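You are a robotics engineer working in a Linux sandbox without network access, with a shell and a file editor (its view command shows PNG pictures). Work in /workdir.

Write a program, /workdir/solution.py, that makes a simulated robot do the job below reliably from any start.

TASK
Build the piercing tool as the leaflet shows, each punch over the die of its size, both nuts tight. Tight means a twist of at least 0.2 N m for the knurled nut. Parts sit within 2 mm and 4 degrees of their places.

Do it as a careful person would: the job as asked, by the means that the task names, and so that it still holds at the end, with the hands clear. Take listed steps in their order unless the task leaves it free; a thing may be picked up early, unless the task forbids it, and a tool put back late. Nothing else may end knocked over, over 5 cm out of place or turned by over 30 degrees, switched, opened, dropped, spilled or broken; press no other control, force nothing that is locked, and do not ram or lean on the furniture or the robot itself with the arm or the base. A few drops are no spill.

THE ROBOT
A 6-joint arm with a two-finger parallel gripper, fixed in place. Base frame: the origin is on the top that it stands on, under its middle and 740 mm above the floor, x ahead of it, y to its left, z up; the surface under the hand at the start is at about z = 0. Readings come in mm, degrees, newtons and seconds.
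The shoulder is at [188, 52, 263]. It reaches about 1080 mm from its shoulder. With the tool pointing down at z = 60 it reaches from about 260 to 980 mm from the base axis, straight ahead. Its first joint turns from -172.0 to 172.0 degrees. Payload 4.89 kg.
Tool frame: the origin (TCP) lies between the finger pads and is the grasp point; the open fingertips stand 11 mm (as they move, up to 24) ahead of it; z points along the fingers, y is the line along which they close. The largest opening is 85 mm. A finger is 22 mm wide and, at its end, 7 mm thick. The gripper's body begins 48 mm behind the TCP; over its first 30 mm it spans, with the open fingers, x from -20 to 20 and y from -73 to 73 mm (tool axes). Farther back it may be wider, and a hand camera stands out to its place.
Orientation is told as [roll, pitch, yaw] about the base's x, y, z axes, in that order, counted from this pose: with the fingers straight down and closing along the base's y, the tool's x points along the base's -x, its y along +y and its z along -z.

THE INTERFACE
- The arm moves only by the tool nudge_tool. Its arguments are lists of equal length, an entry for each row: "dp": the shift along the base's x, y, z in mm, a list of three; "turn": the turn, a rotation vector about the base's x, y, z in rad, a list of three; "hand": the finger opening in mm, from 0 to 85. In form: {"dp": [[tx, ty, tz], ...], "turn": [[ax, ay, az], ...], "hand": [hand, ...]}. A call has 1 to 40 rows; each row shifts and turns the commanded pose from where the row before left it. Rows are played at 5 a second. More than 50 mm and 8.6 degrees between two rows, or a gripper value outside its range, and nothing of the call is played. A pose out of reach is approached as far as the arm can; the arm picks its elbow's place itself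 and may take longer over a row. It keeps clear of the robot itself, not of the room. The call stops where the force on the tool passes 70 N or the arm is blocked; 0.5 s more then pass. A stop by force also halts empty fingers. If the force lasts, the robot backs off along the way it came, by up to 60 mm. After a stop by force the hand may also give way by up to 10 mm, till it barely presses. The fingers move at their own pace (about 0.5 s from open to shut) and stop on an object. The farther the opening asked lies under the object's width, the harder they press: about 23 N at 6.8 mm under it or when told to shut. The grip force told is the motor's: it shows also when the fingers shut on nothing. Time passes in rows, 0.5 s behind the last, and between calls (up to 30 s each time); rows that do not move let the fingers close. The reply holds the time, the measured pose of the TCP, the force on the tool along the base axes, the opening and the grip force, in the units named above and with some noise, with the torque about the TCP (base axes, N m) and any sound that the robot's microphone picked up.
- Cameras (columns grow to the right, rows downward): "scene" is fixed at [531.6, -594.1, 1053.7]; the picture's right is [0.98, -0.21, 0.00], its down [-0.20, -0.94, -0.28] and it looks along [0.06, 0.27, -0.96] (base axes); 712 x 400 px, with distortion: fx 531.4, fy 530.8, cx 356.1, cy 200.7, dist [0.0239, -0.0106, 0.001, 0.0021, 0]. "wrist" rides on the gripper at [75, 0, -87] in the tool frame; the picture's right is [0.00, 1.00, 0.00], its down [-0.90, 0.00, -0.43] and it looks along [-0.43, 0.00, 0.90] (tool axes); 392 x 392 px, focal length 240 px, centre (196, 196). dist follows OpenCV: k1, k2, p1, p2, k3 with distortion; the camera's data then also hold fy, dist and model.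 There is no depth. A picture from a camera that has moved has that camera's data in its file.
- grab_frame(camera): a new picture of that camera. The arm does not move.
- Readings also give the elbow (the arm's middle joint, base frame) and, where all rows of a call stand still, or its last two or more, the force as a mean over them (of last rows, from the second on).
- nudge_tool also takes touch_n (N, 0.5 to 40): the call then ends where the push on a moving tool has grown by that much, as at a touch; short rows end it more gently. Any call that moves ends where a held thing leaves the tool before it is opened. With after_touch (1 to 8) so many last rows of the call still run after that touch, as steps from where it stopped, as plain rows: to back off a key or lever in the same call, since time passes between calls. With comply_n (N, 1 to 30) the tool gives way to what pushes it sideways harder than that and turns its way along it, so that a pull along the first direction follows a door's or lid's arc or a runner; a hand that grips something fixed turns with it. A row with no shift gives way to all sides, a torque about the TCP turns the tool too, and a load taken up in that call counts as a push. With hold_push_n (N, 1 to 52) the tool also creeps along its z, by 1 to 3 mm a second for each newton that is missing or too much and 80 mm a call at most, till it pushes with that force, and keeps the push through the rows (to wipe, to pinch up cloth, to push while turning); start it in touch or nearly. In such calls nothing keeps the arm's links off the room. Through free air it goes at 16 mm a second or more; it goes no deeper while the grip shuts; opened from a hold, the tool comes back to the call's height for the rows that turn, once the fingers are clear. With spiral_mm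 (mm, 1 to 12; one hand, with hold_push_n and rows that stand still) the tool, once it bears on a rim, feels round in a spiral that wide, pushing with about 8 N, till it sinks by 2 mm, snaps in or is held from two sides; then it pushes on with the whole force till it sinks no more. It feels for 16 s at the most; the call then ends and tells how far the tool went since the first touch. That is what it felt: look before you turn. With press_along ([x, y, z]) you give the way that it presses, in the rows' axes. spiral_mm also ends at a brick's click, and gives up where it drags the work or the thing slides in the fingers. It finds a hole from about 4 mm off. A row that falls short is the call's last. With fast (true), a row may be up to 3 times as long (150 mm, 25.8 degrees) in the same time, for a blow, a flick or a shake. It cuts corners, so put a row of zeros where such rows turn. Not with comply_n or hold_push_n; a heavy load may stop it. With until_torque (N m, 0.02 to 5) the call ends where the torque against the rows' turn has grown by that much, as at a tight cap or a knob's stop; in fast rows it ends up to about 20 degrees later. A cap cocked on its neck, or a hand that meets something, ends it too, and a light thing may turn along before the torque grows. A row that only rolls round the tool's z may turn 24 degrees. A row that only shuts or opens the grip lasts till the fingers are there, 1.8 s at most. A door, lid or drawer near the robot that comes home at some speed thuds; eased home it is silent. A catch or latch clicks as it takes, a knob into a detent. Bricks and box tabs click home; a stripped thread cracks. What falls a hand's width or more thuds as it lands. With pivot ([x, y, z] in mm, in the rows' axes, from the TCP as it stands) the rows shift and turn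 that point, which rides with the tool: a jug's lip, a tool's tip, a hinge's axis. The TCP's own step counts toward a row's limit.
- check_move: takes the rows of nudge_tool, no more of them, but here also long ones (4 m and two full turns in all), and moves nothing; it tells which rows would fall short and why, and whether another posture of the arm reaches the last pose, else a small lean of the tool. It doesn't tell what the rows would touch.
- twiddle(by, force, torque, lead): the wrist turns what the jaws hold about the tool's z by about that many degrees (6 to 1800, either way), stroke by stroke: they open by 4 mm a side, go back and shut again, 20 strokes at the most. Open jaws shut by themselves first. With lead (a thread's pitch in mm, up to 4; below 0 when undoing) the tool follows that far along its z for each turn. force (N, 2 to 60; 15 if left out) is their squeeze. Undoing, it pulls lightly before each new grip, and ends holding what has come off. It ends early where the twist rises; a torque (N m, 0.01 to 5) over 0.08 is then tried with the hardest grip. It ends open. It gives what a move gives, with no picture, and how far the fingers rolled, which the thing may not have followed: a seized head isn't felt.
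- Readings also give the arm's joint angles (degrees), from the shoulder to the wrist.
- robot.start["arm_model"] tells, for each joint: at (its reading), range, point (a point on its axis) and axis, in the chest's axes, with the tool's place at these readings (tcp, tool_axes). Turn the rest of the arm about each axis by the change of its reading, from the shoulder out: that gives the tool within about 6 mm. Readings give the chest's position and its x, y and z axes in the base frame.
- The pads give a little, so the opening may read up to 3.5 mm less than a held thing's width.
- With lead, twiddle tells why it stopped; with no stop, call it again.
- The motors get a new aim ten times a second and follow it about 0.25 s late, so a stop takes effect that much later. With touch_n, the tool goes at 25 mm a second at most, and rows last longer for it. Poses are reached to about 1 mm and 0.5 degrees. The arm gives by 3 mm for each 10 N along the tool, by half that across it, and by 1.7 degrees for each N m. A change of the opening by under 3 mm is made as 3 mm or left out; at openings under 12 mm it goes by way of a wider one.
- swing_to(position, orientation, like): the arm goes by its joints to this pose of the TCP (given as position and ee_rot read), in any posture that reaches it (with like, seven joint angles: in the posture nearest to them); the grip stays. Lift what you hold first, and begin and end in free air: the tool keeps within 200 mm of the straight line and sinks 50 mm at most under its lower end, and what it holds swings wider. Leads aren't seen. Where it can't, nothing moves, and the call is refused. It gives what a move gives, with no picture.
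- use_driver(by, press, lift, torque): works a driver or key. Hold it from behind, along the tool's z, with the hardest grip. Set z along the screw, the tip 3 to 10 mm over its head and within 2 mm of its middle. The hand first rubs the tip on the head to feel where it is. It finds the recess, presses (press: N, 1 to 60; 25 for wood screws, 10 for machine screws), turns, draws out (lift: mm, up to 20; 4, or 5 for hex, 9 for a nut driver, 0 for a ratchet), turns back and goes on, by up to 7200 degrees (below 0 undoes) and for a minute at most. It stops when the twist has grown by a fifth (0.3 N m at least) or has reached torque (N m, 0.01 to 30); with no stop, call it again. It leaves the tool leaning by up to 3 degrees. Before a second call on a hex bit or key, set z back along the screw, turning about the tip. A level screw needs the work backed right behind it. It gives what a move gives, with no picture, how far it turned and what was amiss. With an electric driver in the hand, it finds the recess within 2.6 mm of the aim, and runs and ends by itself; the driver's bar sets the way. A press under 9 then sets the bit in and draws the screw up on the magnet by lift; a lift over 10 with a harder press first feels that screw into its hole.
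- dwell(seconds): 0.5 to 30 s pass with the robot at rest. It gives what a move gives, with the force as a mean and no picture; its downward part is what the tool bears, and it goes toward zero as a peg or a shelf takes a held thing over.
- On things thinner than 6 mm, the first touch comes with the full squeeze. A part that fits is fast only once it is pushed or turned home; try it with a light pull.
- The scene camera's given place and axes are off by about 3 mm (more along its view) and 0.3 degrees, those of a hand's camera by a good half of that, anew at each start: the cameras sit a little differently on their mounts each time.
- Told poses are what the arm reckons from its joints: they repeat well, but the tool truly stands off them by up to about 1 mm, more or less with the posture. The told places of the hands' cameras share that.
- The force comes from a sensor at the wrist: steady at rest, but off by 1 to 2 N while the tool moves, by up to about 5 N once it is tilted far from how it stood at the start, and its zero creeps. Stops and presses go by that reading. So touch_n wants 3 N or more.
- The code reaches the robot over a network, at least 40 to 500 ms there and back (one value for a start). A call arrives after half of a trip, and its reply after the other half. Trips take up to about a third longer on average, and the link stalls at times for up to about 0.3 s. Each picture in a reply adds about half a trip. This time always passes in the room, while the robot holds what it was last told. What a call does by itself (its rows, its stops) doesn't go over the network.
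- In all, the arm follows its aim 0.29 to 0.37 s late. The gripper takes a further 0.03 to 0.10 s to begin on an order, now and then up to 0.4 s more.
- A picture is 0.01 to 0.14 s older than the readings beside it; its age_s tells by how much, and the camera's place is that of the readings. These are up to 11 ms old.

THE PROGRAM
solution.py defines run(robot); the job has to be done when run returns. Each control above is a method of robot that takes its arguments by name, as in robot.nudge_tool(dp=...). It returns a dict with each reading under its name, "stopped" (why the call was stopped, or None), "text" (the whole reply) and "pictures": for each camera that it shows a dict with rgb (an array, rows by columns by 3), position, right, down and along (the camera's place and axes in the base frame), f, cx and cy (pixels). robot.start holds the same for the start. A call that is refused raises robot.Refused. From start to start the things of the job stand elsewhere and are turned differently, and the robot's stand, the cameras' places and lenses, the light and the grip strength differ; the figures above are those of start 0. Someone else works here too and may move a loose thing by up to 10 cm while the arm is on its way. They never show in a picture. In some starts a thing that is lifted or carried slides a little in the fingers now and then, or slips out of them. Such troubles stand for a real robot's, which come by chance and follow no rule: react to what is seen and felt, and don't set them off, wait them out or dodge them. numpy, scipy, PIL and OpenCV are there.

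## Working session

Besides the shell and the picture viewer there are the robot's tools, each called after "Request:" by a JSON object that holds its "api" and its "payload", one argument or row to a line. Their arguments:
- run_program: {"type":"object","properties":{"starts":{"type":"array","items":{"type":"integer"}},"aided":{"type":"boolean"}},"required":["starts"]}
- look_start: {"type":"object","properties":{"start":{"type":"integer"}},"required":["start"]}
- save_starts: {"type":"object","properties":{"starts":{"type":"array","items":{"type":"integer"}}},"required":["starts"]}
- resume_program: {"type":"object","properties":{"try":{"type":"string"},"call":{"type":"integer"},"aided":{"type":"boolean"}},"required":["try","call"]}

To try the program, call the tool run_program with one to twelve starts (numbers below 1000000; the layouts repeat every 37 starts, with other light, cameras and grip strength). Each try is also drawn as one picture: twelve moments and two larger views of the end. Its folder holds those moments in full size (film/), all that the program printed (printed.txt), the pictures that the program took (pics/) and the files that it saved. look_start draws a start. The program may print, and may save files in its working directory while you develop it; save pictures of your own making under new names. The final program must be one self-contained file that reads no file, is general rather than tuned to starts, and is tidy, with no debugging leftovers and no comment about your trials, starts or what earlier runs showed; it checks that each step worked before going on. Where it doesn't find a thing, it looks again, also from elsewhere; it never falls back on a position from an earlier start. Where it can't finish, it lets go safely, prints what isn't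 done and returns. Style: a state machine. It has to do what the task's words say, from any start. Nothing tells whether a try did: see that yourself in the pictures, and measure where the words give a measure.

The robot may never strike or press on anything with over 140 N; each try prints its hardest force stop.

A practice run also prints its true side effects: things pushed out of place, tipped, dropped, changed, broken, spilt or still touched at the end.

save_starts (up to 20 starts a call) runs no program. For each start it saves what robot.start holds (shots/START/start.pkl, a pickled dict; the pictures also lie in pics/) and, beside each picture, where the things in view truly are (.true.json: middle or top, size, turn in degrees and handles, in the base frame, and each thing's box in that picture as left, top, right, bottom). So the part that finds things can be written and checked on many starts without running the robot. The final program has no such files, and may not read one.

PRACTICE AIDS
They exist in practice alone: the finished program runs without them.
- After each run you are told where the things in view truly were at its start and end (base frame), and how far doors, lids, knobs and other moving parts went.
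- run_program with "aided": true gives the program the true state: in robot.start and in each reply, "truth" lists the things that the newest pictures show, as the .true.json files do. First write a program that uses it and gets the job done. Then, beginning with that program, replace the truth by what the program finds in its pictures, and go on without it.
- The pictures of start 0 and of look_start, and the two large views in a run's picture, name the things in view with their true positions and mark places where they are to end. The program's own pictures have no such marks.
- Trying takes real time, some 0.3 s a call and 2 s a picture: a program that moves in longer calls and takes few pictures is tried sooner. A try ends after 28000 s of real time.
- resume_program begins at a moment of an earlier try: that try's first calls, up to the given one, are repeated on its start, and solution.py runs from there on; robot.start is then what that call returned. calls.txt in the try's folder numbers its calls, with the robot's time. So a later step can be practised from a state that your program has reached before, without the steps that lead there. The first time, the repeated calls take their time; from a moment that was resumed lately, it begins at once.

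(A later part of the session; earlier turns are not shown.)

```bash
cd /workdir && ls && wc -l src/*.py
```

```text
base_dev.py
build.sh
core.py
dev.py
ed.py
mkres.py
pics
py
runs
shots
solution.py
src
start0
t_bars.py
t_cal.py
t_dbg.py
t_drops.py
t_fill.py
t_fix.py
t_held.py
t_inhand.py
t_ins.py
t_l3.py
t_l4.py
t_l5.py
t_leaf.py
t_leaf2.py
t_look.py
t_ly.py
t_ly2.py
t_lying.py
t_lying2.py
t_miss.py
t_nut.py
t_nut2.py
t_nuts.py
t_pecks.py
t_plan.py
t_pp.py
t_pp2.py
t_reg.py
t_reg2.py
t_show.py
t_slides.py
t_slips.py
t_stray.py
t_sweep.py
t_tight.py
t_tune.py
t_why.py
tmp
tr.sh
   344 src/a_head.py
   325 src/b_vision.py
   257 src/c_bench.py
   299 src/d_arm.py
   158 src/e_grips.py
   510 src/f_job.py
    77 src/zz_dev.py
    35 src/zz_drop.py
    25 src/zz_far.py
    84 src/zz_mech.py
    29 src/zz_probe.py
     7 src/zz_quick.py
    27 src/zz_resume.py
    56 src/zz_survey.py
  2233 total
```

```bash
cd /workdir && cat src/f_job.py
```

```text
# ---------------------------------------------------------------- the job

SWEEP = [(x, y, 10) for k, x in enumerate((-300, -110, 80, 270, 450)) for y in (-150, 30, 190)[::1 if k % 2 else -1]]
AROUND = [(0, 0, 10), (80, 0, 10), (0, 80, 10), (-80, 0, 10), (0, -80, 10)]
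PECKS = [[(0, 0), (1, 0), (-1, 0), (0, 1), (0, -1)],
         [(0, 0), (1, 1), (-1, -1), (-1, 1), (1, -1)],
         [(0, 0), (2, 0), (-2, 0), (0, 2), (0, -2)]]
HIGH = 290.0
AIM_GAP = 20.0
HOME = 3.2
TWISTS = (0.3, 0.26, 0.23)
NUT_HOME = 98.8
PATIENCE = 24


class Job:
    """The state machine: each state is a method that returns the next state."""

    def __init__(self, robot):
        self.arm, self.bench = Arm(robot), Bench()
        self.troubles = Setback, robot.Refused
        self.resume, self.setbacks = self.find_bolster, 0
        self.views = []                 # the pictures of the first look round
        self.part = self.grip = None    # the loose part that is being fetched, and how
        self.tried = []                 # the tool poses at which it was tried before
        self.last_seen = {}             # where to look first for a part of each shape
        self.spots = []                 # what is left of the search that is going on
        self.held = None                # the part in the hand, in the tool's frame
        self.place = None               # the pose in which it is to be put down
        self.misses = 0                 # how often it failed to go there since it was picked
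        self.slack_nuts = []            # the nuts that are still to be tightened, the next one last

    def run(self):
        state = self.find_bolster
        while state and self.setbacks < PATIENCE:
            try:
                state = state()
            except self.troubles as trouble:
                print(f"{state.__name__}: {trouble}")
                self.setbacks += 1
                state = self.recover
        if state:
            self.give_up()

    def begin(self, state):
        """Go on to a new step, to which later setbacks return."""
        self.resume, self.setbacks = state, 0
        return state

    # What the states share

    @property
    def bolster(self):
        return self.bench.built[0]

    @property
    def seat(self):
        return SEATS[len(self.bench.built) - 1]

    @property
    def host(self):
        return next(thing for thing in self.bench.built if thing.shape is self.seat.host)

    @property
    def seat_pose(self):
        x, y, _ = apply(self.host.pose, (self.seat.x, 0, self.host.shape.height))
        return frame(self.host.pose[:3, :3], (x, y, self.bolster.pose[2, 3] + self.seat.z))

    @property
    def carried(self):
        """The held part in the base frame."""
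        return Thing(self.held.shape, self.arm.pose @ self.held.pose)

    def over_seat(self):
        return np.linalg.norm((self.carried.middle - self.seat_pose[:3, 3])[:2]) < 25

    def gripping(self, shape):
        return self.arm.reading["grip_force"] > 5 and -4 < self.arm.opening - shape.width < 2.5

    def look_at(self, target, distance, floor=TRAVEL_GAP, roll=None):
        """A picture of the target, taken with the empty hand above the floor; None if out of reach."""
        arm, obstacles = self.arm, self.bench.solids()
        arm.hand = OPEN
        poses = vantages(np.array(target, float), distance, arm.roll if roll is None else roll)
        poses = [pose for pose in poses[room(poses, OPEN, obstacles) > 14] if underside(pose, OPEN) > floor]
        return None if arm.travel(poses[:8], obstacles) is None else arm.look()

    def refit_host(self, view, others=()):
        """Take the host's place from the view, which shares the arm's small errors of the moment."""
        others = [*self.bench.solids(self.host), *others]
        seen = located(self.host, [view], SEATED, others)
        if agreement(seen.shape, seen.pose, view, others)[0] > FOUND:
            self.host.pose = seen.pose

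    def sitting(self, place, view):
        """The part that is due, if the view shows it in that place."""
        seen = located(Thing(self.seat.shape, place), [view], SEATED, self.bench.solids())
        return seen if seen.score > SITS and apart(seen.pose, place) < 2.5 else None

    def give_over(self, part):
        """The part could not be had where it seemed to be."""
        self.bench.forget(part)
        if not self.spots:
            self.last_seen[part.shape] = part.middle

    def hover_over(self, tools, height):
        """Take the empty hand over the first of the tool poses that can be reached; tell which."""
        arm, obstacles = self.arm, self.bench.solids()
        index = arm.travel([hover(tool, arm.hand, height, obstacles) for tool in tools], obstacles, (), tools)
        if index is None:
            raise Setback("there is no clear way for the hand")
        return index

    def lift(self, height):
        self.arm.go(straight(self.arm.pose, moved(self.arm.pose, height * UP), DRAW), rest=0)

    def withdraw(self, height):
        """Draw the hand up till it is clear of that height."""
        arm = self.arm
        arm.go(straight(arm.pose, hover(arm.pose, max(arm.hand, arm.opening), height, self.bench.solids())))

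    def lift_free(self):
        """Lift the held part off what it rests on, or out of its seat."""
        self.lift(max((self.seat.mouth + AIM_GAP if self.over_seat() else DRAW) - self.carried.floor, 0))

    def carry(self, places, offsets):
        """Take the held part to one of the offsets from the first place that can be reached."""
        options = [(place, offset) for place in places for offset in offsets]
        tools = [place @ inverse(self.held.pose) for place, _ in options]
        goals = [moved(tool, offset) for tool, (_, offset) in zip(tools, options)]
        index = self.arm.travel(goals, self.bench.solids(), load_of(self.held), tools)
        if index is None:
            raise Setback(f"there is no clear way with the {self.held.shape.name}")
        self.place = options[index][0]

    def descend(self, place, steps, **options):
        """Lower the held part by these steps, steering its foot toward the line over the place."""
        shifts = np.outer(steps, -UP)
        shifts[0, :2] = 0.6 * (place - self.carried.pose)[:2, 3]
        self.arm.play(shifts, **options)
        if not self.gripping(self.held.shape):
            raise Setback(f"the {self.held.shape.name} left the hand")

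    def lower(self, place, push):
        """Lower the held part till it bears on something; tell how far above the place that is."""
        heights = [self.carried.pose[2, 3] - place[2, 3]]
        while heights[-1] > -6:
            heights.append(heights[-1] - (1.2 if heights[-1] < 10 or len(heights) < 7 else 5))
        self.descend(place, -np.diff(heights), touch_n=push)
        return self.carried.pose[2, 3] - place[2, 3]

    def poise(self, place, height):
        """Bring the held part over the place, and from there down to that height."""
        arm = self.arm
        tool = place @ inverse(self.held.pose)
        over = moved(tool, max(arm.pose[2, 3] - tool[2, 3], height + 8) * UP)
        arm.go(straight(arm.pose, over) + straight(over, moved(tool, (height + 5) * UP)), rest=2)
        self.descend(place, [2.5, 2.5], rest=2)

    def let_go(self):
        """Open the hand and draw it up to where it can look at the part."""
        arm, part = self.arm, self.carried
        self.held, self.last_seen[part.shape] = None, part.middle
        arm.set_hand(max(arm.opening, part.shape.width + NARROW))
        self.lift(DRAW)
        arm.hand = part.shape.width + 24
        self.withdraw(part.ceiling + 15)

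    # Getting to know the bench

    def find_bolster(self):
        arm = self.arm
        self.bench = Bench()
        arm.go(straight(arm.pose, raised(arm.pose, HIGH + 45, OPEN, ())))
        scene = arm.look("scene")
        centre = scene.along_sight(scene.eye + scene.camera[:3, 2], 0)
        targets = [pose[:3, 3] for pose in find_flat(BOLSTER, Plan([scene], centre, 700, BOLSTER.height, 4.0))]
        targets += [apply(turn("z", bearing), (600, 0, 0)) for bearing in range(-120, 121, 30)]
        for target in targets:
            view = self.look_at(target, 430, HIGH)
            bolster = view and find_fixture(BOLSTER, [view], target, 250)
            if bolster and bolster.score > FOUND:
                self.bench.built, self.views = [bolster], [scene, view]
                return self.find_leaflet
        raise Setback("the bolster is not to be seen")

    def find_leaflet(self):
        behind = apply(self.bolster.pose, (0, 300, 0))
        for x in (0, -160, 160):
            self.views += filter(None, [self.look_at(apply(self.bolster.pose, (x, 230, 0)), 500, HIGH)])
            guesses = [find_fixture(LEAFLET, [view], behind, 400, self.bolster.solids) for view in self.views]
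            leaflet = best(settle(LEAFLET, guess.pose, self.views[1:], (), LEVEL, 10) for guess in guesses if guess)
            if leaflet and leaflet.score > 0.55:
                break
        if not leaflet:
            raise Setback("the leaflet is not to be seen")
        self.bench.fixtures = [leaflet]
        return self.calibrate

    def calibrate(self):
        rolls = np.linspace(140, -140, 5) * np.sign(self.arm.roll)
        views = [self.look_at(self.bolster.middle, distance, 100, roll)
                 for distance, roll in zip((230, 280, 230, 280, 230), rolls)]
        self.views = [view for view in views if view]
        if len(self.views) < 3:
            raise Setback("there are too few views of the bolster")
        guess = settle(BOLSTER, self.bolster.pose, self.views, (), LEVEL, 6)
        self.bolster.pose, self.arm.mount = calibrate(self.views, guess.pose)
        if judged(BOLSTER, self.bolster.pose, self.views, ()).score < 0.55:
            raise Setback("the views of the bolster do not agree")
        return self.begin(self.survey)

    def survey(self):
        bench, middle = self.bench, apply(self.bolster.pose, (70, 30, 0))
        self.views += filter(None, (self.look_at(apply(self.bolster.pose, spot), 290, 110) for spot in SWEEP))
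        for shape in (HOLDER, RAILS):
            bench.fixtures += filter(None, [find_fixture(shape, self.views, middle, 560, bench.solids())])
        bench.update(self.views, middle, 560)
        return self.next_part

    # Fetching a part

    def next_part(self):
        if len(self.bench.built) > len(SEATS):
            return self.begin(self.tighten)
        self.tried, self.spots, self.bench.sought, self.bench.mistaken = [], [], self.seat.shape, []
        return self.begin(self.approach)

    def approach(self):
        """Choose the best grip on a part of the wanted kind, and take the hand over it."""
        def cost(option):
            grip, part = option
            before = sum(apart(tool, grip.tool) < 15 and abs(tool[:3, 1] @ grip.tool[:3, 1]) > 0.9
                         for tool in self.tried)
            return grip.cost + 4 * before - 10 * min(part.score, 0.6) - 100 * bench.in_the_way(part)

        arm, bench, self.resume = self.arm, self.bench, self.approach
        parts = bench.candidates(self.seat.shape)
        if not parts:
            return self.search
        options = [(grip, part) for part in parts
                   for grip in grips(part, self.seat_pose, bench.solids(part), arm.roll)]
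        for grip, part in sorted(options, key=cost)[:40]:
            arm.hand = grip.opening
            above = hover(grip.tool, grip.opening, part.ceiling, bench.solids())
            if arm.travel([above], bench.solids(), (), [grip.tool]) is not None:
                self.part, self.grip = part, grip
                return self.sight
        self.part, self.spots = best(parts), []
        if bench.doubts(self.part) % 2:
            return self.drag
        self.give_over(self.part)
        raise Setback(f"the {self.seat.shape.name} is out of reach")

    def sight(self):
        """Look at the part from over it, and set the grip by what is seen."""
        def change(tool):
            return max(apart(tool, grip.tool) / 10, angle(tool[:3, 2], grip.tool[:3, 2]) / 7,
                       angle(tool[:3, 1], grip.tool[:3, 1]) / 20)

        bench, grip, shape = self.bench, self.grip, self.part.shape
        bench.update([self.arm.look()], self.part.middle, 60, astray=self.setbacks > 0)
        in_part = inverse(self.part.pose) @ grip.tool
        for part in bench.candidates(shape):
            tool = min(part.pose @ shape.twins @ in_part, key=change)
            if change(tool) < 1 and np.isfinite(drawbacks(tool, grip.opening, bench.solids())[0]):
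                self.part, grip.tool = part, tool
                return self.pick
        if not any(np.linalg.norm(part.middle - self.part.middle) < 12 for part in bench.candidates(shape)):
            self.give_over(self.part)
        raise Setback(f"the {shape.name} is not as it was")

    def search(self):
        """Look for the part where it was last seen, round that spot and then all over the bench."""
        bench, shape = self.bench, self.seat.shape
        if not self.spots:
            centre = self.last_seen.get(shape, self.bolster.middle) * (1, 1, 0)
            sweep = sorted(apply(self.bolster.pose, SWEEP), key=lambda spot: np.linalg.norm(spot - centre))
            self.spots = [*centre + AROUND, *sweep]
        spot = self.spots.pop(0)
        roll = (67 * self.setbacks + 40 * len(self.spots)) % 280 - 140 if self.setbacks > 3 else None
        view = self.look_at(spot, 270, 110, roll)
        if view:
            bench.update([view], spot, 140, astray=True)
        found = len(bench.candidates(shape))
        if found >= bench.wanted(shape) or found and len(self.spots) <= len(SWEEP):
            return self.approach
        if view and self.sitting(self.seat_pose, view):
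            self.resume, self.place = self.check, self.seat_pose
            return self.check
        if not self.spots:
            self.setbacks += 4
            raise Setback(f"the {shape.name} is not to be seen")
        return self.search

    def drag(self):
        """Slide a part that leaves no room for a proper grip into the open."""
        arm, part, obstacles = self.arm, self.part, self.bench.solids(self.part)
        self.give_over(part)
        arm.hand = opening = part.shape.height + WIDE if by_ends(part) else max(part.shape.width - 30, 0)
        options = [(tool, step) for step in escapes(part, obstacles, self.bolster.middle)[:8]
                   for tool in drags(part, opening, step, obstacles, arm.roll)[:3]]
        tool, step = options[self.hover_over([tool for tool, _ in options], part.ceiling)]
        self.last_seen[part.shape] = part.middle + step
        arm.go(straight(arm.pose, moved(tool, 7 * UP)), touch_n=6)
        touched = arm.play([-1.2 * UP] * (5 if by_ends(part) else 9), touch_n=4)
        if by_ends(part):
            arm.set_hand(part.shape.height - 12, rest=4)
            arm.play([step / 10] * 10, rest=1, touch_n=10)
            arm.set_hand(opening)
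        elif touched:
            arm.play([step / 30] * 30, rest=2, hold_push_n=18)
        self.lift(DRAW)
        self.setbacks += 1
        return self.search

    def pick(self):
        arm, grip, shape = self.arm, self.grip, self.part.shape
        near = moved(grip.tool, DRAW * UP)
        self.tried.append(grip.tool)
        arm.go([*straight(arm.pose, near), *straight(near, grip.tool)], touch_n=6)
        arm.set_hand(shape.width - 12, rest=4)
        if not self.gripping(shape):
            arm.set_hand(max(arm.opening + NARROW, grip.opening))
            self.bench.mistaken.append(self.part.middle)
            raise Setback(f"the fingers missed the {shape.name}")
        off = apply(inverse(grip.tool), arm.pose[:3, 3]) * (1, 0, 1)
        self.held, self.misses, self.spots = Thing(shape, moved(grip.held, -off), self.part.score), 0, []
        self.bench.loose.remove(self.part)
        self.tried.pop()
        self.lift(DRAW)
        return self.aim if grip.direct else self.stage

    def stage(self):
        """Set the part down on a bare spot, where it can be taken with a better grip."""
        arm, obstacles, shape = self.arm, self.bench.solids(), self.held.shape
        spots = apply(self.bolster.pose, [(x, y, 0) for x in range(-200, 340, 20) for y in range(-150, 170, 20)])
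        free = np.min([solid.distance(spots + 10 * UP) for solid in obstacles + STAND], 0)
        far = np.linalg.norm((spots - SHOULDER)[:, :2], axis=1)
        merit = (np.minimum(free, 70 + shape.width) - 0.3 * np.maximum(np.abs(far - 600) - 170, 0)
                 - 0.02 * np.linalg.norm(spots - arm.pose[:3, 3], axis=1))
        ways = [[place for spot in spots[np.argsort(-merit)[:6]] for place, _ in placings(
            self.held, [way @ rest for way in spun(shift(*spot), ALL_ROUND)], obstacles, arm.roll, 0.8)[:2]]
            for rest in rests(self.held)]
        self.carry([place for places in ways for place in places], [TRAVEL_GAP * UP])
        self.held = in_hand(self.held, arm.pose, arm.look(), self.misses > 0)
        if placings(self.held, [self.place], obstacles):
            self.poise(self.place, 35)
        if self.lower(self.place, 4) > 6 and self.held.score > SITS and self.misses <= len(PECKS):
            self.bench.fixtures.append(Thing(UNKNOWN, shift(*self.carried.middle[:2])))
            self.misses = len(PECKS) + 1
            raise Setback("the spot is not bare")
        self.bench.loose.append(Thing(shape, self.place, FOUND))
        self.let_go()
        self.setbacks += 1
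        return self.approach

    # Seating it

    def aim(self):
        """Hold the part over its seat, or a plate beside it, and see how both of them lie."""
        arm, seat, before = self.arm, self.seat, self.held
        places = [place for place, _ in placings(before, self.seat_pose @ seat.shape.twins, self.bench.solids(), arm.roll)]
        if not places or self.misses >= len(PECKS):
            return self.stage
        aside = (-60, 60, 0) if isinstance(seat.shape, Plate) else (0,)
        self.carry(places, [y * self.bolster.pose[:3, 1] + (seat.mouth + AIM_GAP - seat.z) * UP for y in aside])
        view, twin = arm.look(), inverse(self.seat_pose) @ self.place
        if not self.gripping(seat.shape):
            raise Setback(f"the {seat.shape.name} left the hand")
        self.held = in_hand(before, arm.pose, view, self.misses > 0)
        self.refit_host(view, self.carried.solids)
        self.place = self.seat_pose @ twin
        if self.held.score < LOST or angle(self.held.pose[:3, 2], before.pose[:3, 2]) > 6 or not placings(
                self.held, [self.place], self.bench.solids()):
            self.misses += 1
            return self.aim
        return self.insert

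    def insert(self):
        """Lower the part into its seat; where it catches, try again a little to the side."""
        arm, seat = self.arm, self.seat
        across = unit(arm.pose[:3, 1] * (1, 1, 0))
        self.poise(self.place, seat.mouth + 3 - seat.z)
        for count, (x, y) in enumerate(PECKS[self.misses]):
            place = moved(self.place, x * np.cross(across, UP) + y * across)
            if count:
                arm.play([4 * UP, (place - self.carried.pose)[:3, 3] * (1, 1, 0)], rest=2)
            if self.lower(place, 7 if count else 7 + 4 * self.misses) < min(HOME, (seat.mouth - seat.z) / 3):
                return self.release
        self.misses += 1
        raise Setback(f"the {seat.shape.name} does not go home")

    def release(self):
        self.resume = self.check
        self.let_go()
        return self.check

    def check(self):
        """See that the part sits in its seat; if it doesn't, it has to be found again."""
        bench, shape = self.bench, self.seat.shape
        for distance in (None, 240):
            view = self.look_at(self.place[:3, 3], distance) if distance else self.arm.look()
            seen = view and self.sitting(self.place, view)
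            if seen:
                self.refit_host(view, seen.solids)
                bench.built.append(Thing(shape, frame(self.seat_pose[:3, :3], seen.pose[:3, 3]), seen.score))
                return self.begin(self.run_down) if shape is NUT else self.next_part
        self.resume = self.search
        raise Setback(f"the {shape.name} is not in its seat")

    # The nuts

    def screw(self, nut, degrees, torque):
        """Turn a nut on its stud by up to so much; tell the twist that it came up against, if any."""
        arm, bench = self.arm, self.bench
        arm.hand = NUT.width + WIDE
        tools = nut.pose @ NUT.twins @ grip_frame(NUT, NUT.holds[0], 0)
        tools = tools[np.argsort(drawbacks(tools, arm.hand, bench.solids(), arm.roll))]
        index = self.hover_over(tools, nut.ceiling + 15)
        seen = located(nut, [arm.look()], ON_STUD, bench.solids(nut))
        if seen.score < SITS:
            raise Setback("the nut is not to be seen on its stud")
        arm.go(straight(arm.pose, moved(tools[index], seen.middle - nut.middle)), touch_n=6)
        turned, twist, play = 0.0, 0.0, max(seen.pose[2, 3] - self.bolster.pose[2, 3] - NUT_HOME, 0)
        while degrees - turned > 20 and not twist:
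            rolled, twist = arm.twiddle(min(degrees - turned, 1800), THREAD_PITCH, torque)
            turned += max(rolled, 20)
            nut.pose = moved(seen.pose, -min(turned / 360 * THREAD_PITCH, play) * UP)
        self.lift(DRAW)
        return twist

    def run_down(self):
        """Screw the nut nearly home; tightened alone, it would tip the backing plate."""
        nut = self.bench.built[-1]
        self.screw(nut, (nut.pose[2, 3] - self.bolster.pose[2, 3] - NUT_HOME - 0.7) / THREAD_PITCH * 360, TWISTS[0])
        self.slack_nuts = [thing for thing in self.bench.built if thing.shape is NUT] * 2
        return self.next_part

    def tighten(self):
        """Tighten the nuts by turns, twice each; where the fingers slip, ask for a twist that they can show."""
        nut = self.slack_nuts[-1]
        twist = self.screw(nut, 720, TWISTS[min(self.setbacks, len(TWISTS) - 1)])
        if twist < TWISTS[-1] or nut.pose[2, 3] - self.bolster.pose[2, 3] > NUT_HOME + 2:
            raise Setback("the nut is not tight yet")
        self.slack_nuts.pop()
        return self.begin(self.tighten if self.slack_nuts else self.square)

    def square(self):
        """Tightening twists the upper plates on the pillars; turn them back in line with the bolster."""
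        arm, bench = self.arm, self.bench
        plate = next(thing for thing in bench.built if thing.shape is PUNCH_PLATE)
        view = self.look_at(plate.middle, 210)
        for thing in (self.bolster, plate) if view else ():
            thing.pose = fit(thing.shape, thing.pose, [view], LEVEL, bench.solids(thing))
        true = self.bolster.pose @ shift(z=PLATE_Z)
        ends = [(x, 0, 0) for x in PILLAR_X]
        if np.abs(apply(plate.pose, ends) - apply(true, ends))[:, :2].max() < 0.9 or self.setbacks > 2:
            return self.finish
        grips = spun(np.eye(4), (0, 180)) @ grip_frame(PUNCH_PLATE, PUNCH_PLATE.holds[0], 0)
        arm.hand = PUNCH_PLATE.width + WIDE
        grip = grips[self.hover_over(plate.pose @ grips, bench.built[-1].ceiling)]
        arm.go(straight(arm.pose, plate.pose @ grip), touch_n=6)
        arm.set_hand(PUNCH_PLATE.width - 12, rest=4)
        for _ in range(2):
            arm.follow(straight(arm.pose, moved(true @ grip, (arm.pose - true @ grip)[2, 3] * UP)), rest=3)
        arm.set_hand(PUNCH_PLATE.width + WIDE)
        self.withdraw(bench.built[-1].ceiling)
        plate.pose = true
        self.setbacks += 1
        return self.square

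    # Ending, well or not

    def recover(self):
        """Get the hand clear of the work, and take up the step again."""
        arm = self.arm
        arm.play([], rest=3)
        if not self.held:
            self.withdraw(max((thing.ceiling + 15 for thing in self.bench.loose + self.bench.built
                               if np.linalg.norm((thing.middle - arm.pose[:3, 3])[:2]) < 60), default=0))
            return self.resume
        if self.gripping(self.held.shape):
            self.lift_free()
            return self.aim
        self.resume, self.place = self.check if self.over_seat() else self.search, self.seat_pose
        self.let_go()
        return self.resume

    def finish(self):
        self.withdraw(HIGH)
        print("The piercing tool is built and both nuts are tight.")

    def give_up(self):
        """Put down what is in the hand, get clear and say what is left to do."""
        left = [seat.shape.name for seat in SEATS[max(len(self.bench.built) - 1, 0):]]
        try:
            if self.held and self.gripping(self.held.shape):
                self.lift_free()
                self.stage()
            self.withdraw(HIGH)
        except self.troubles as trouble:
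            print(f"give_up: {trouble}")
        print("Not done:", ", ".join(left + ["tightening the nuts"]))


def run(robot):
    Job(robot).run()
```

```bash
cd /workdir && cat src/a_head.py
```

```text
"""Build the piercing tool as its leaflet shows.

The program is a state machine (class Job).  It surveys the bench, calibrates
the hand camera on the bolster and then, for each part in the leaflet's order,
finds it, picks it up, seats it and checks it with a picture.

Lengths are in mm and forces in N.  Poses are 4 x 4 matrices in the base frame.
The frame of a part lies in the middle of its underside, with z up.
"""
import re
from dataclasses import dataclass
from functools import lru_cache

import cv2
import numpy as np
from scipy.spatial.transform import Rotation

UP = np.array([0.0, 0.0, 1.0])
ALL_ROUND = tuple(range(0, 360, 15))


# ---------------------------------------------------------------- geometry

def unit(v):
    v = np.asarray(v, float)
    return v / np.maximum(np.linalg.norm(v, axis=-1, keepdims=True), 1e-12)


def frame(axes=np.eye(3), origin=(0, 0, 0)):
    pose = np.eye(4)
    pose[:3, :3], pose[:3, 3] = axes, origin
    return pose


def shift(x=0.0, y=0.0, z=0.0):
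    return frame(origin=(x, y, z))


def turn(axis, degrees):
    return frame(Rotation.from_euler(axis, degrees, degrees=True).as_matrix())


def twist(motion):
    """The pose for a shift (first three numbers) and a rotation vector."""
    return frame(cv2.Rodrigues(np.array(motion[3:], float))[0], motion[:3])


def inverse(pose):
    return frame(pose[:3, :3].T, -pose[:3, :3].T @ pose[:3, 3])


def apply(pose, points):
    return np.asarray(points, float) @ pose[:3, :3].T + pose[:3, 3]


def moved(pose, offset):
    return frame(pose[:3, :3], pose[:3, 3] + offset)


def spun(pose, spins):
    return np.array([pose @ turn("z", spin) for spin in spins])


def angle(a, b):
    """Degrees between two directions."""
    return float(np.degrees(np.arccos(np.clip(unit(a) @ unit(b), -1, 1))))


def apart(a, b):
    return float(np.linalg.norm(a[:3, 3] - b[:3, 3]))


def swing(a, b):
    """The shortest rotation that takes direction a to direction b."""
    return twist(np.r_[0, 0, 0, unit(np.cross(a, b)) * np.radians(angle(a, b))])


def ramp(value, low, high):
    return np.clip((value - low) / (high - low), 0, 1)


class Solid:
    """A box, or a cylinder along z, centred in its frame."""

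    def __init__(self, pose, half, round_=False):
        self.pose, self.half, self.round = pose, np.array(half, float), round_
        self.ball = np.append(pose[:3, 3], np.sqrt(self.half @ self.half))

    @classmethod
    def box(cls, x, y, z):
        low, high = np.sort(np.array([x, y, z], float)).T
        return cls(frame(origin=(low + high) / 2), (high - low) / 2)

    @classmethod
    def rod(cls, radius, foot, top, x=0.0, y=0.0):
        return cls(shift(x, y, (foot + top) / 2), (radius, radius, (top - foot) / 2), True)

    def at(self, pose):
        return Solid(pose @ self.pose, self.half, self.round)

    def hull(self, grow=0.0):
        """Points whose convex hull is the solid."""
        a = np.radians(np.arange(0, 360, 30))
        rim = np.c_[np.cos(a), np.sin(a)] if self.round else [(1, 1), (1, -1), (-1, 1), (-1, -1)]
        points = np.array([(x, y, z) for x, y in rim for z in (-1, 1)])
        return apply(self.pose, points * (self.half + grow))

    def distance(self, points):
        q = np.abs((points - self.pose[:3, 3]) @ self.pose[:3, :3])
        if self.round:
            q = np.stack([np.hypot(q[..., 0], q[..., 1]), q[..., 2]], -1) - self.half[1:]
        else:
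            q = q - self.half
        return np.linalg.norm(np.maximum(q, 0), axis=-1) + np.minimum(q.max(-1), 0)

    def hides(self, points, eye, grow=0.0):
        """Which of the points lie behind the solid, seen from the eye."""
        half = self.half + grow
        start, ray = (eye - self.pose[:3, 3]) @ self.pose[:3, :3], (points - eye) @ self.pose[:3, :3]
        ray[np.abs(ray) < 1e-9] = 1e-9
        a, b = (-half - start) / ray, (half - start) / ray
        enter = np.maximum(np.minimum(a, b).max(1), 0)
        leave = np.minimum(np.maximum(a, b).min(1), 1)
        hit = enter < leave
        if self.round:
            nearest = -(ray[:, :2] @ start[:2]) / (ray[:, :2] ** 2).sum(1)
            t = np.minimum(np.maximum(nearest, enter), leave)
            hit &= np.linalg.norm(start[:2] + t[:, None] * ray[:, :2], axis=1) < half[0]
        return hit


def placed(solids, pose):
    return [solid.at(pose) for solid in solids]


@lru_cache(None)
def circle(radius, z, x=0.0, spacing=1.5):
    """Points and tangents of a level circle."""
    a = np.linspace(0, 2 * np.pi, max(14, int(2 * np.pi * radius / spacing)), endpoint=False)
    return (np.c_[x + radius * np.cos(a), radius * np.sin(a), np.full(len(a), z)],
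            np.c_[-np.sin(a), np.cos(a), np.zeros(len(a))])


def line(a, b, spacing=3.0):
    """Points and tangents of a straight edge, short of its corners."""
    a, b = np.array(a, float), np.array(b, float)
    count = max(2, int(np.linalg.norm(b - a) / spacing))
    t = (np.arange(count) + 1) / (count + 1)
    return a + t[:, None] * (b - a), np.tile(unit(b - a), (count, 1))


def flanks(radius, foot, top, eye, x=0.0):
    """The two outlines of an upright cylinder, seen from the eye."""
    spread = np.arccos(min(radius / max(np.hypot(eye[0] - x, eye[1]), 1e-6), 1))
    sides = np.arctan2(eye[1], eye[0] - x) + np.array([spread, -spread])
    spots = np.c_[x + radius * np.cos(sides), radius * np.sin(sides)]
    spacing = 2.0 / max(np.hypot(eye[0] - x, eye[1]) / np.linalg.norm(eye), 0.05)
    return [line((*spot, foot), (*spot, top), spacing) for spot in spots]


@lru_cache(None)
def rectangle(x, y, z):
    corners = [(x[0], y[0], z), (x[1], y[0], z), (x[1], y[1], z), (x[0], y[1], z)]
    return tuple(line(a, b) for a, b in zip(corners, corners[1:] + corners[:1]))


# ---------------------------------------------------------------- the parts

class Turned:
    """A round part: a stack of (radius, foot, top) sections, perhaps bored.

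    The fingers take it by its last section.  Its holds are the heights down to
    which they may reach, best first.  Its twins are the turns that leave it
    unchanged, its falls the poses in which it comes to lie (or to lean, tipped
    by so many degrees); its footprint and margin are those of it lying.
    """

    def __init__(self, name, finish, sections, holds, bore=0.0, chamfer=0.0, tipped=None):
        self.name, self.finish, self.sections, self.holds = name, finish, sections, holds
        self.bore, self.chamfer = bore, chamfer
        self.radius, self.neck, self.height = sections[-1]
        self.width = 2 * self.radius
        self.solids = [Solid.rod(*section) for section in sections]
        self.opaque = [Solid.rod(r, foot + chamfer, top - chamfer) for r, foot, top in sections]
        self.flipped = shift(z=self.height) @ turn("y", 180)
        self.twins = np.vstack([spun(way, ALL_ROUND) for way in (np.eye(4), self.flipped)[:1 if self.neck else 2]])
        half, stem = self.height / 2, self.radius - sections[0][0]
        droop = np.degrees(np.arctan2(stem, self.neck)) if self.neck > half else 0.0
        self.lying = shift(self.neck - half, 0, self.radius) @ turn("y", 90 - droop) @ shift(z=-self.neck)
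        self.falls = [self.lying]
        if tipped:
            edge = shift(sections[0][0])
            self.falls.append(shift(-4) @ turn("y", tipped) @ inverse(edge))
        self.footprint = [(foot - half, top - half, -r, r) for r, foot, top in sections]
        self.margin = [(-half - 7, half + 7, -self.radius - 7, self.radius + 7)]

    def edges(self, eye):
        curves = [circle(self.radius - self.chamfer, self.height)] if self.chamfer else []
        for radius, foot, top in self.sections:
            curves += flanks(radius, foot + self.chamfer, top - self.chamfer, eye)
            curves += [circle(radius, foot + self.chamfer), circle(radius, top - self.chamfer)]
        if self.bore:
            curves += [circle(self.bore, 0), circle(self.bore, self.height)]
        return curves

    def crown(self, up):
        """Curves on the surface that faces up, where the finish shows best."""
        if abs(up[2]) > 0.7:
            radius, z = (self.radius, self.height) if up[2] > 0 else (self.sections[0][0], 0.0)
            return [circle((radius + self.bore) / 2 if self.bore else radius / 4, z)]
        ways = [apply(turn("z", spin), unit(up * (1, 1, 0))) for spin in range(-40, 41, 20)]
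        return [line(radius * way + foot * UP, radius * way + top * UP, 2.0)
                for radius, foot, top in self.sections for way in ways]


class Coil(Turned):
    """A spring of round wire: its outlines lie short of its ends by the chamfer, and from the side it is ribbed."""

    def edges(self, eye):
        ends = self.chamfer, self.height - self.chamfer
        curves = flanks(self.radius, *ends, eye) + [circle(r, z) for r in (self.radius, self.bore) for z in ends]
        for z in np.arange(6.0, self.height - 5, 2.0):
            points, tangents = circle(self.radius, z)
            facing = (unit(eye - points) * np.cross(tangents, UP)).sum(1) > 0.7
            curves.append((points[facing], tangents[facing]))
        return curves


class Plate:
    """A flat part with (x, diameter) holes and studs along its middle line.

    Seen from above it fills its footprint and leaves its margin bare.
    """

    holds, falls, bevel = (2.0, 4.0, 5.5), (), 0.2

    def __init__(self, name, finish, size, holes=(), studs=(), flange=0.0):
        self.name, self.finish, self.holes, self.studs = name, finish, holes, studs
        self.length, self.width, self.height = size
        self.twins = spun(np.eye(4), (0, 180) if all((-x, d) in holes for x, d in holes) else (0,))
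        x, y = self.length / 2, self.width / 2
        self.footprint, self.margin = [(-x, x, -y, y)], [(-x - 12, x + 12, -y - 12, y + 12)]
        self.solids = [Solid.box((-x, x), (-y, y), (0, self.height))]
        self.solids += [Solid.rod(STUD_RADIUS, self.height, STUD_TOP, at) for at in studs]
        self.solids += [Solid.box((-x - flange, x + flange), (-y, y), (0, 5))] if flange else []
        self.opaque = self.solids

    def edges(self, eye):
        x, y = self.length / 2 - self.bevel, self.width / 2 - self.bevel
        curves = list(rectangle((-x, x), (-y, y), self.height))
        curves += [circle(d / 2, self.height, at, 2.0) for at, d in self.holes]
        for at in self.studs:
            curves += flanks(STUD_RADIUS, self.height, STUD_TOP, eye, at)
        return curves

    def crown(self, up):
        x, y = self.length / 2 - 4, self.width / 2 - 4
        return rectangle((-x, x), (-y, y), self.height)


class Rails:
    """The two bars on which plates are laid out."""

    name, finish, height = "rails", "cream", 10.0
    footprint = [(-145, 145, y - 6, y + 6) for y in (-54, 54)]
    margin = [(-160, 160, y - 18, y + 18) for y in (-54, 54)]
    solids = opaque = [Solid.box(bar[:2], bar[2:], (0, 10)) for bar in footprint]

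    def edges(self, eye):
        return [edge for bar in self.footprint for edge in rectangle(bar[:2], bar[2:], self.height)]


class Leaflet:
    """The leaning board; its frame lies in the middle of its lower edge."""

    name, finish, height = "leaflet", "print", 2.0
    board = shift(z=4) @ turn("x", 60.8)
    footprint = [(-210, 210, 0, 40)]
    margin = [(-250, 250, -20, 0), (-250, -215, 0, 30), (215, 250, 0, 30)]
    solids = opaque = [Solid.box((-210, 210), (0, 297), (-4, 0)).at(board),
                       Solid.box((-210, 210), (3, 193), (0, 2))]

    def edges(self, eye):
        return [(apply(self.board, points), tangents @ self.board[:3, :3].T)
                for points, tangents in rectangle((-210, 210), (0, 297), 0)]


STUD_RADIUS, STUD_TOP = 3.0, 38.0
THREAD_PITCH = 1.0
PILLAR_X = (-72.0, 72.0)
STUD_X = (-46.0, 46.0)
STATION_X = (-23.8, -1.9, 24.1)
SIZES = {"small": 6.0, "medium": 9.0, "large": 12.0}


def tool_holes(pillar, over):
    """Two pillar holes and three stations, each so much wider than its punch."""
    return ([(x, pillar) for x in PILLAR_X]
            + [(x, size + over) for x, size in zip(STATION_X, SIZES.values())])


LEAFLET, RAILS = Leaflet(), Rails()
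HOLDER = Plate("holder", "cream", (210, 36, 26), [(-90, 18), (-45, 18), (0, 14), (45, 8), (90, 11)], flange=13.0)
HOLDER_FLOOR = 4.0
BOLSTER = Plate("bolster", "green", (210, 90, 22), tool_holes(17.0, 9.0))
DIE_PLATE = Plate("die plate", "steel", (180, 46, 9), tool_holes(17.2, 9.4))
STRIPPER = Plate("stripper plate", "yellow", (180, 46, 10), tool_holes(17.2, 1.2))
PUNCH_PLATE = Plate("punch plate", "black", (180, 46, 8), tool_holes(17.2, 1.0), STUD_X)
BACKING = Plate("backing plate", "blue", (122, 40, 10), [(x, 7.4) for x in STUD_X])
PILLAR = Turned("guide pillar", "steel", [(8, 0, 87)], (60, 36), chamfer=2.0)
SPRING = Coil("die spring", "yellow", [(13.3, 0, 30)], (6, 2), bore=8.7, chamfer=3.0)
NUT = Turned("knurled nut", "yellow", [(7, 0, 7.5), (12.35, 7.5, 18)], (7, 2), bore=3.8, chamfer=0.15, tipped=49.0)
BUSHES = [Turned(f"{name} die bush", "steel", [(size / 2 + 4, 0, 17)], (9.5, 1.5), size / 2 + 0.2, 0.85)
          for name, size in SIZES.items()]
PUNCHES = [Turned(f"{name} punch", "steel", [(size / 2, 0, 43), (size / 2 + 3, 43, 53)], (44.8, 42, 33.5), chamfer=0.5)
           for name, size in SIZES.items()]
UNKNOWN = Turned("unknown thing", "steel", [(30, 0, 20)], ())
PLATES = [BACKING, STRIPPER, PUNCH_PLATE, DIE_PLATE]
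TURNED = [PILLAR, SPRING, NUT, *BUSHES, *PUNCHES]


@dataclass
class Seat:
    """A part's place over the bolster: its foot enters at the mouth and ends at z."""

    shape: object
    x: float
    z: float
    mouth: float
    host: object = BOLSTER


PLATE_Z = 70.7
SEATS = [
    *(Seat(PILLAR, x, 4, 22) for x in PILLAR_X),
    *(Seat(bush, x, 14, 22) for bush, x in zip(BUSHES, STATION_X)),
    Seat(DIE_PLATE, 0, 22, 91),
    Seat(STRIPPER, 0, 31, 91),
    *(Seat(SPRING, x, 41, 91) for x in PILLAR_X),
    Seat(PUNCH_PLATE, 0, PLATE_Z, 91),
    *(Seat(punch, x, 35.7, 78.7, PUNCH_PLATE) for punch, x in zip(PUNCHES, STATION_X)),
    Seat(BACKING, 0, 88.7, 109, PUNCH_PLATE),
    *(Seat(NUT, x, 104.8, 109, PUNCH_PLATE) for x in STUD_X),
]
```

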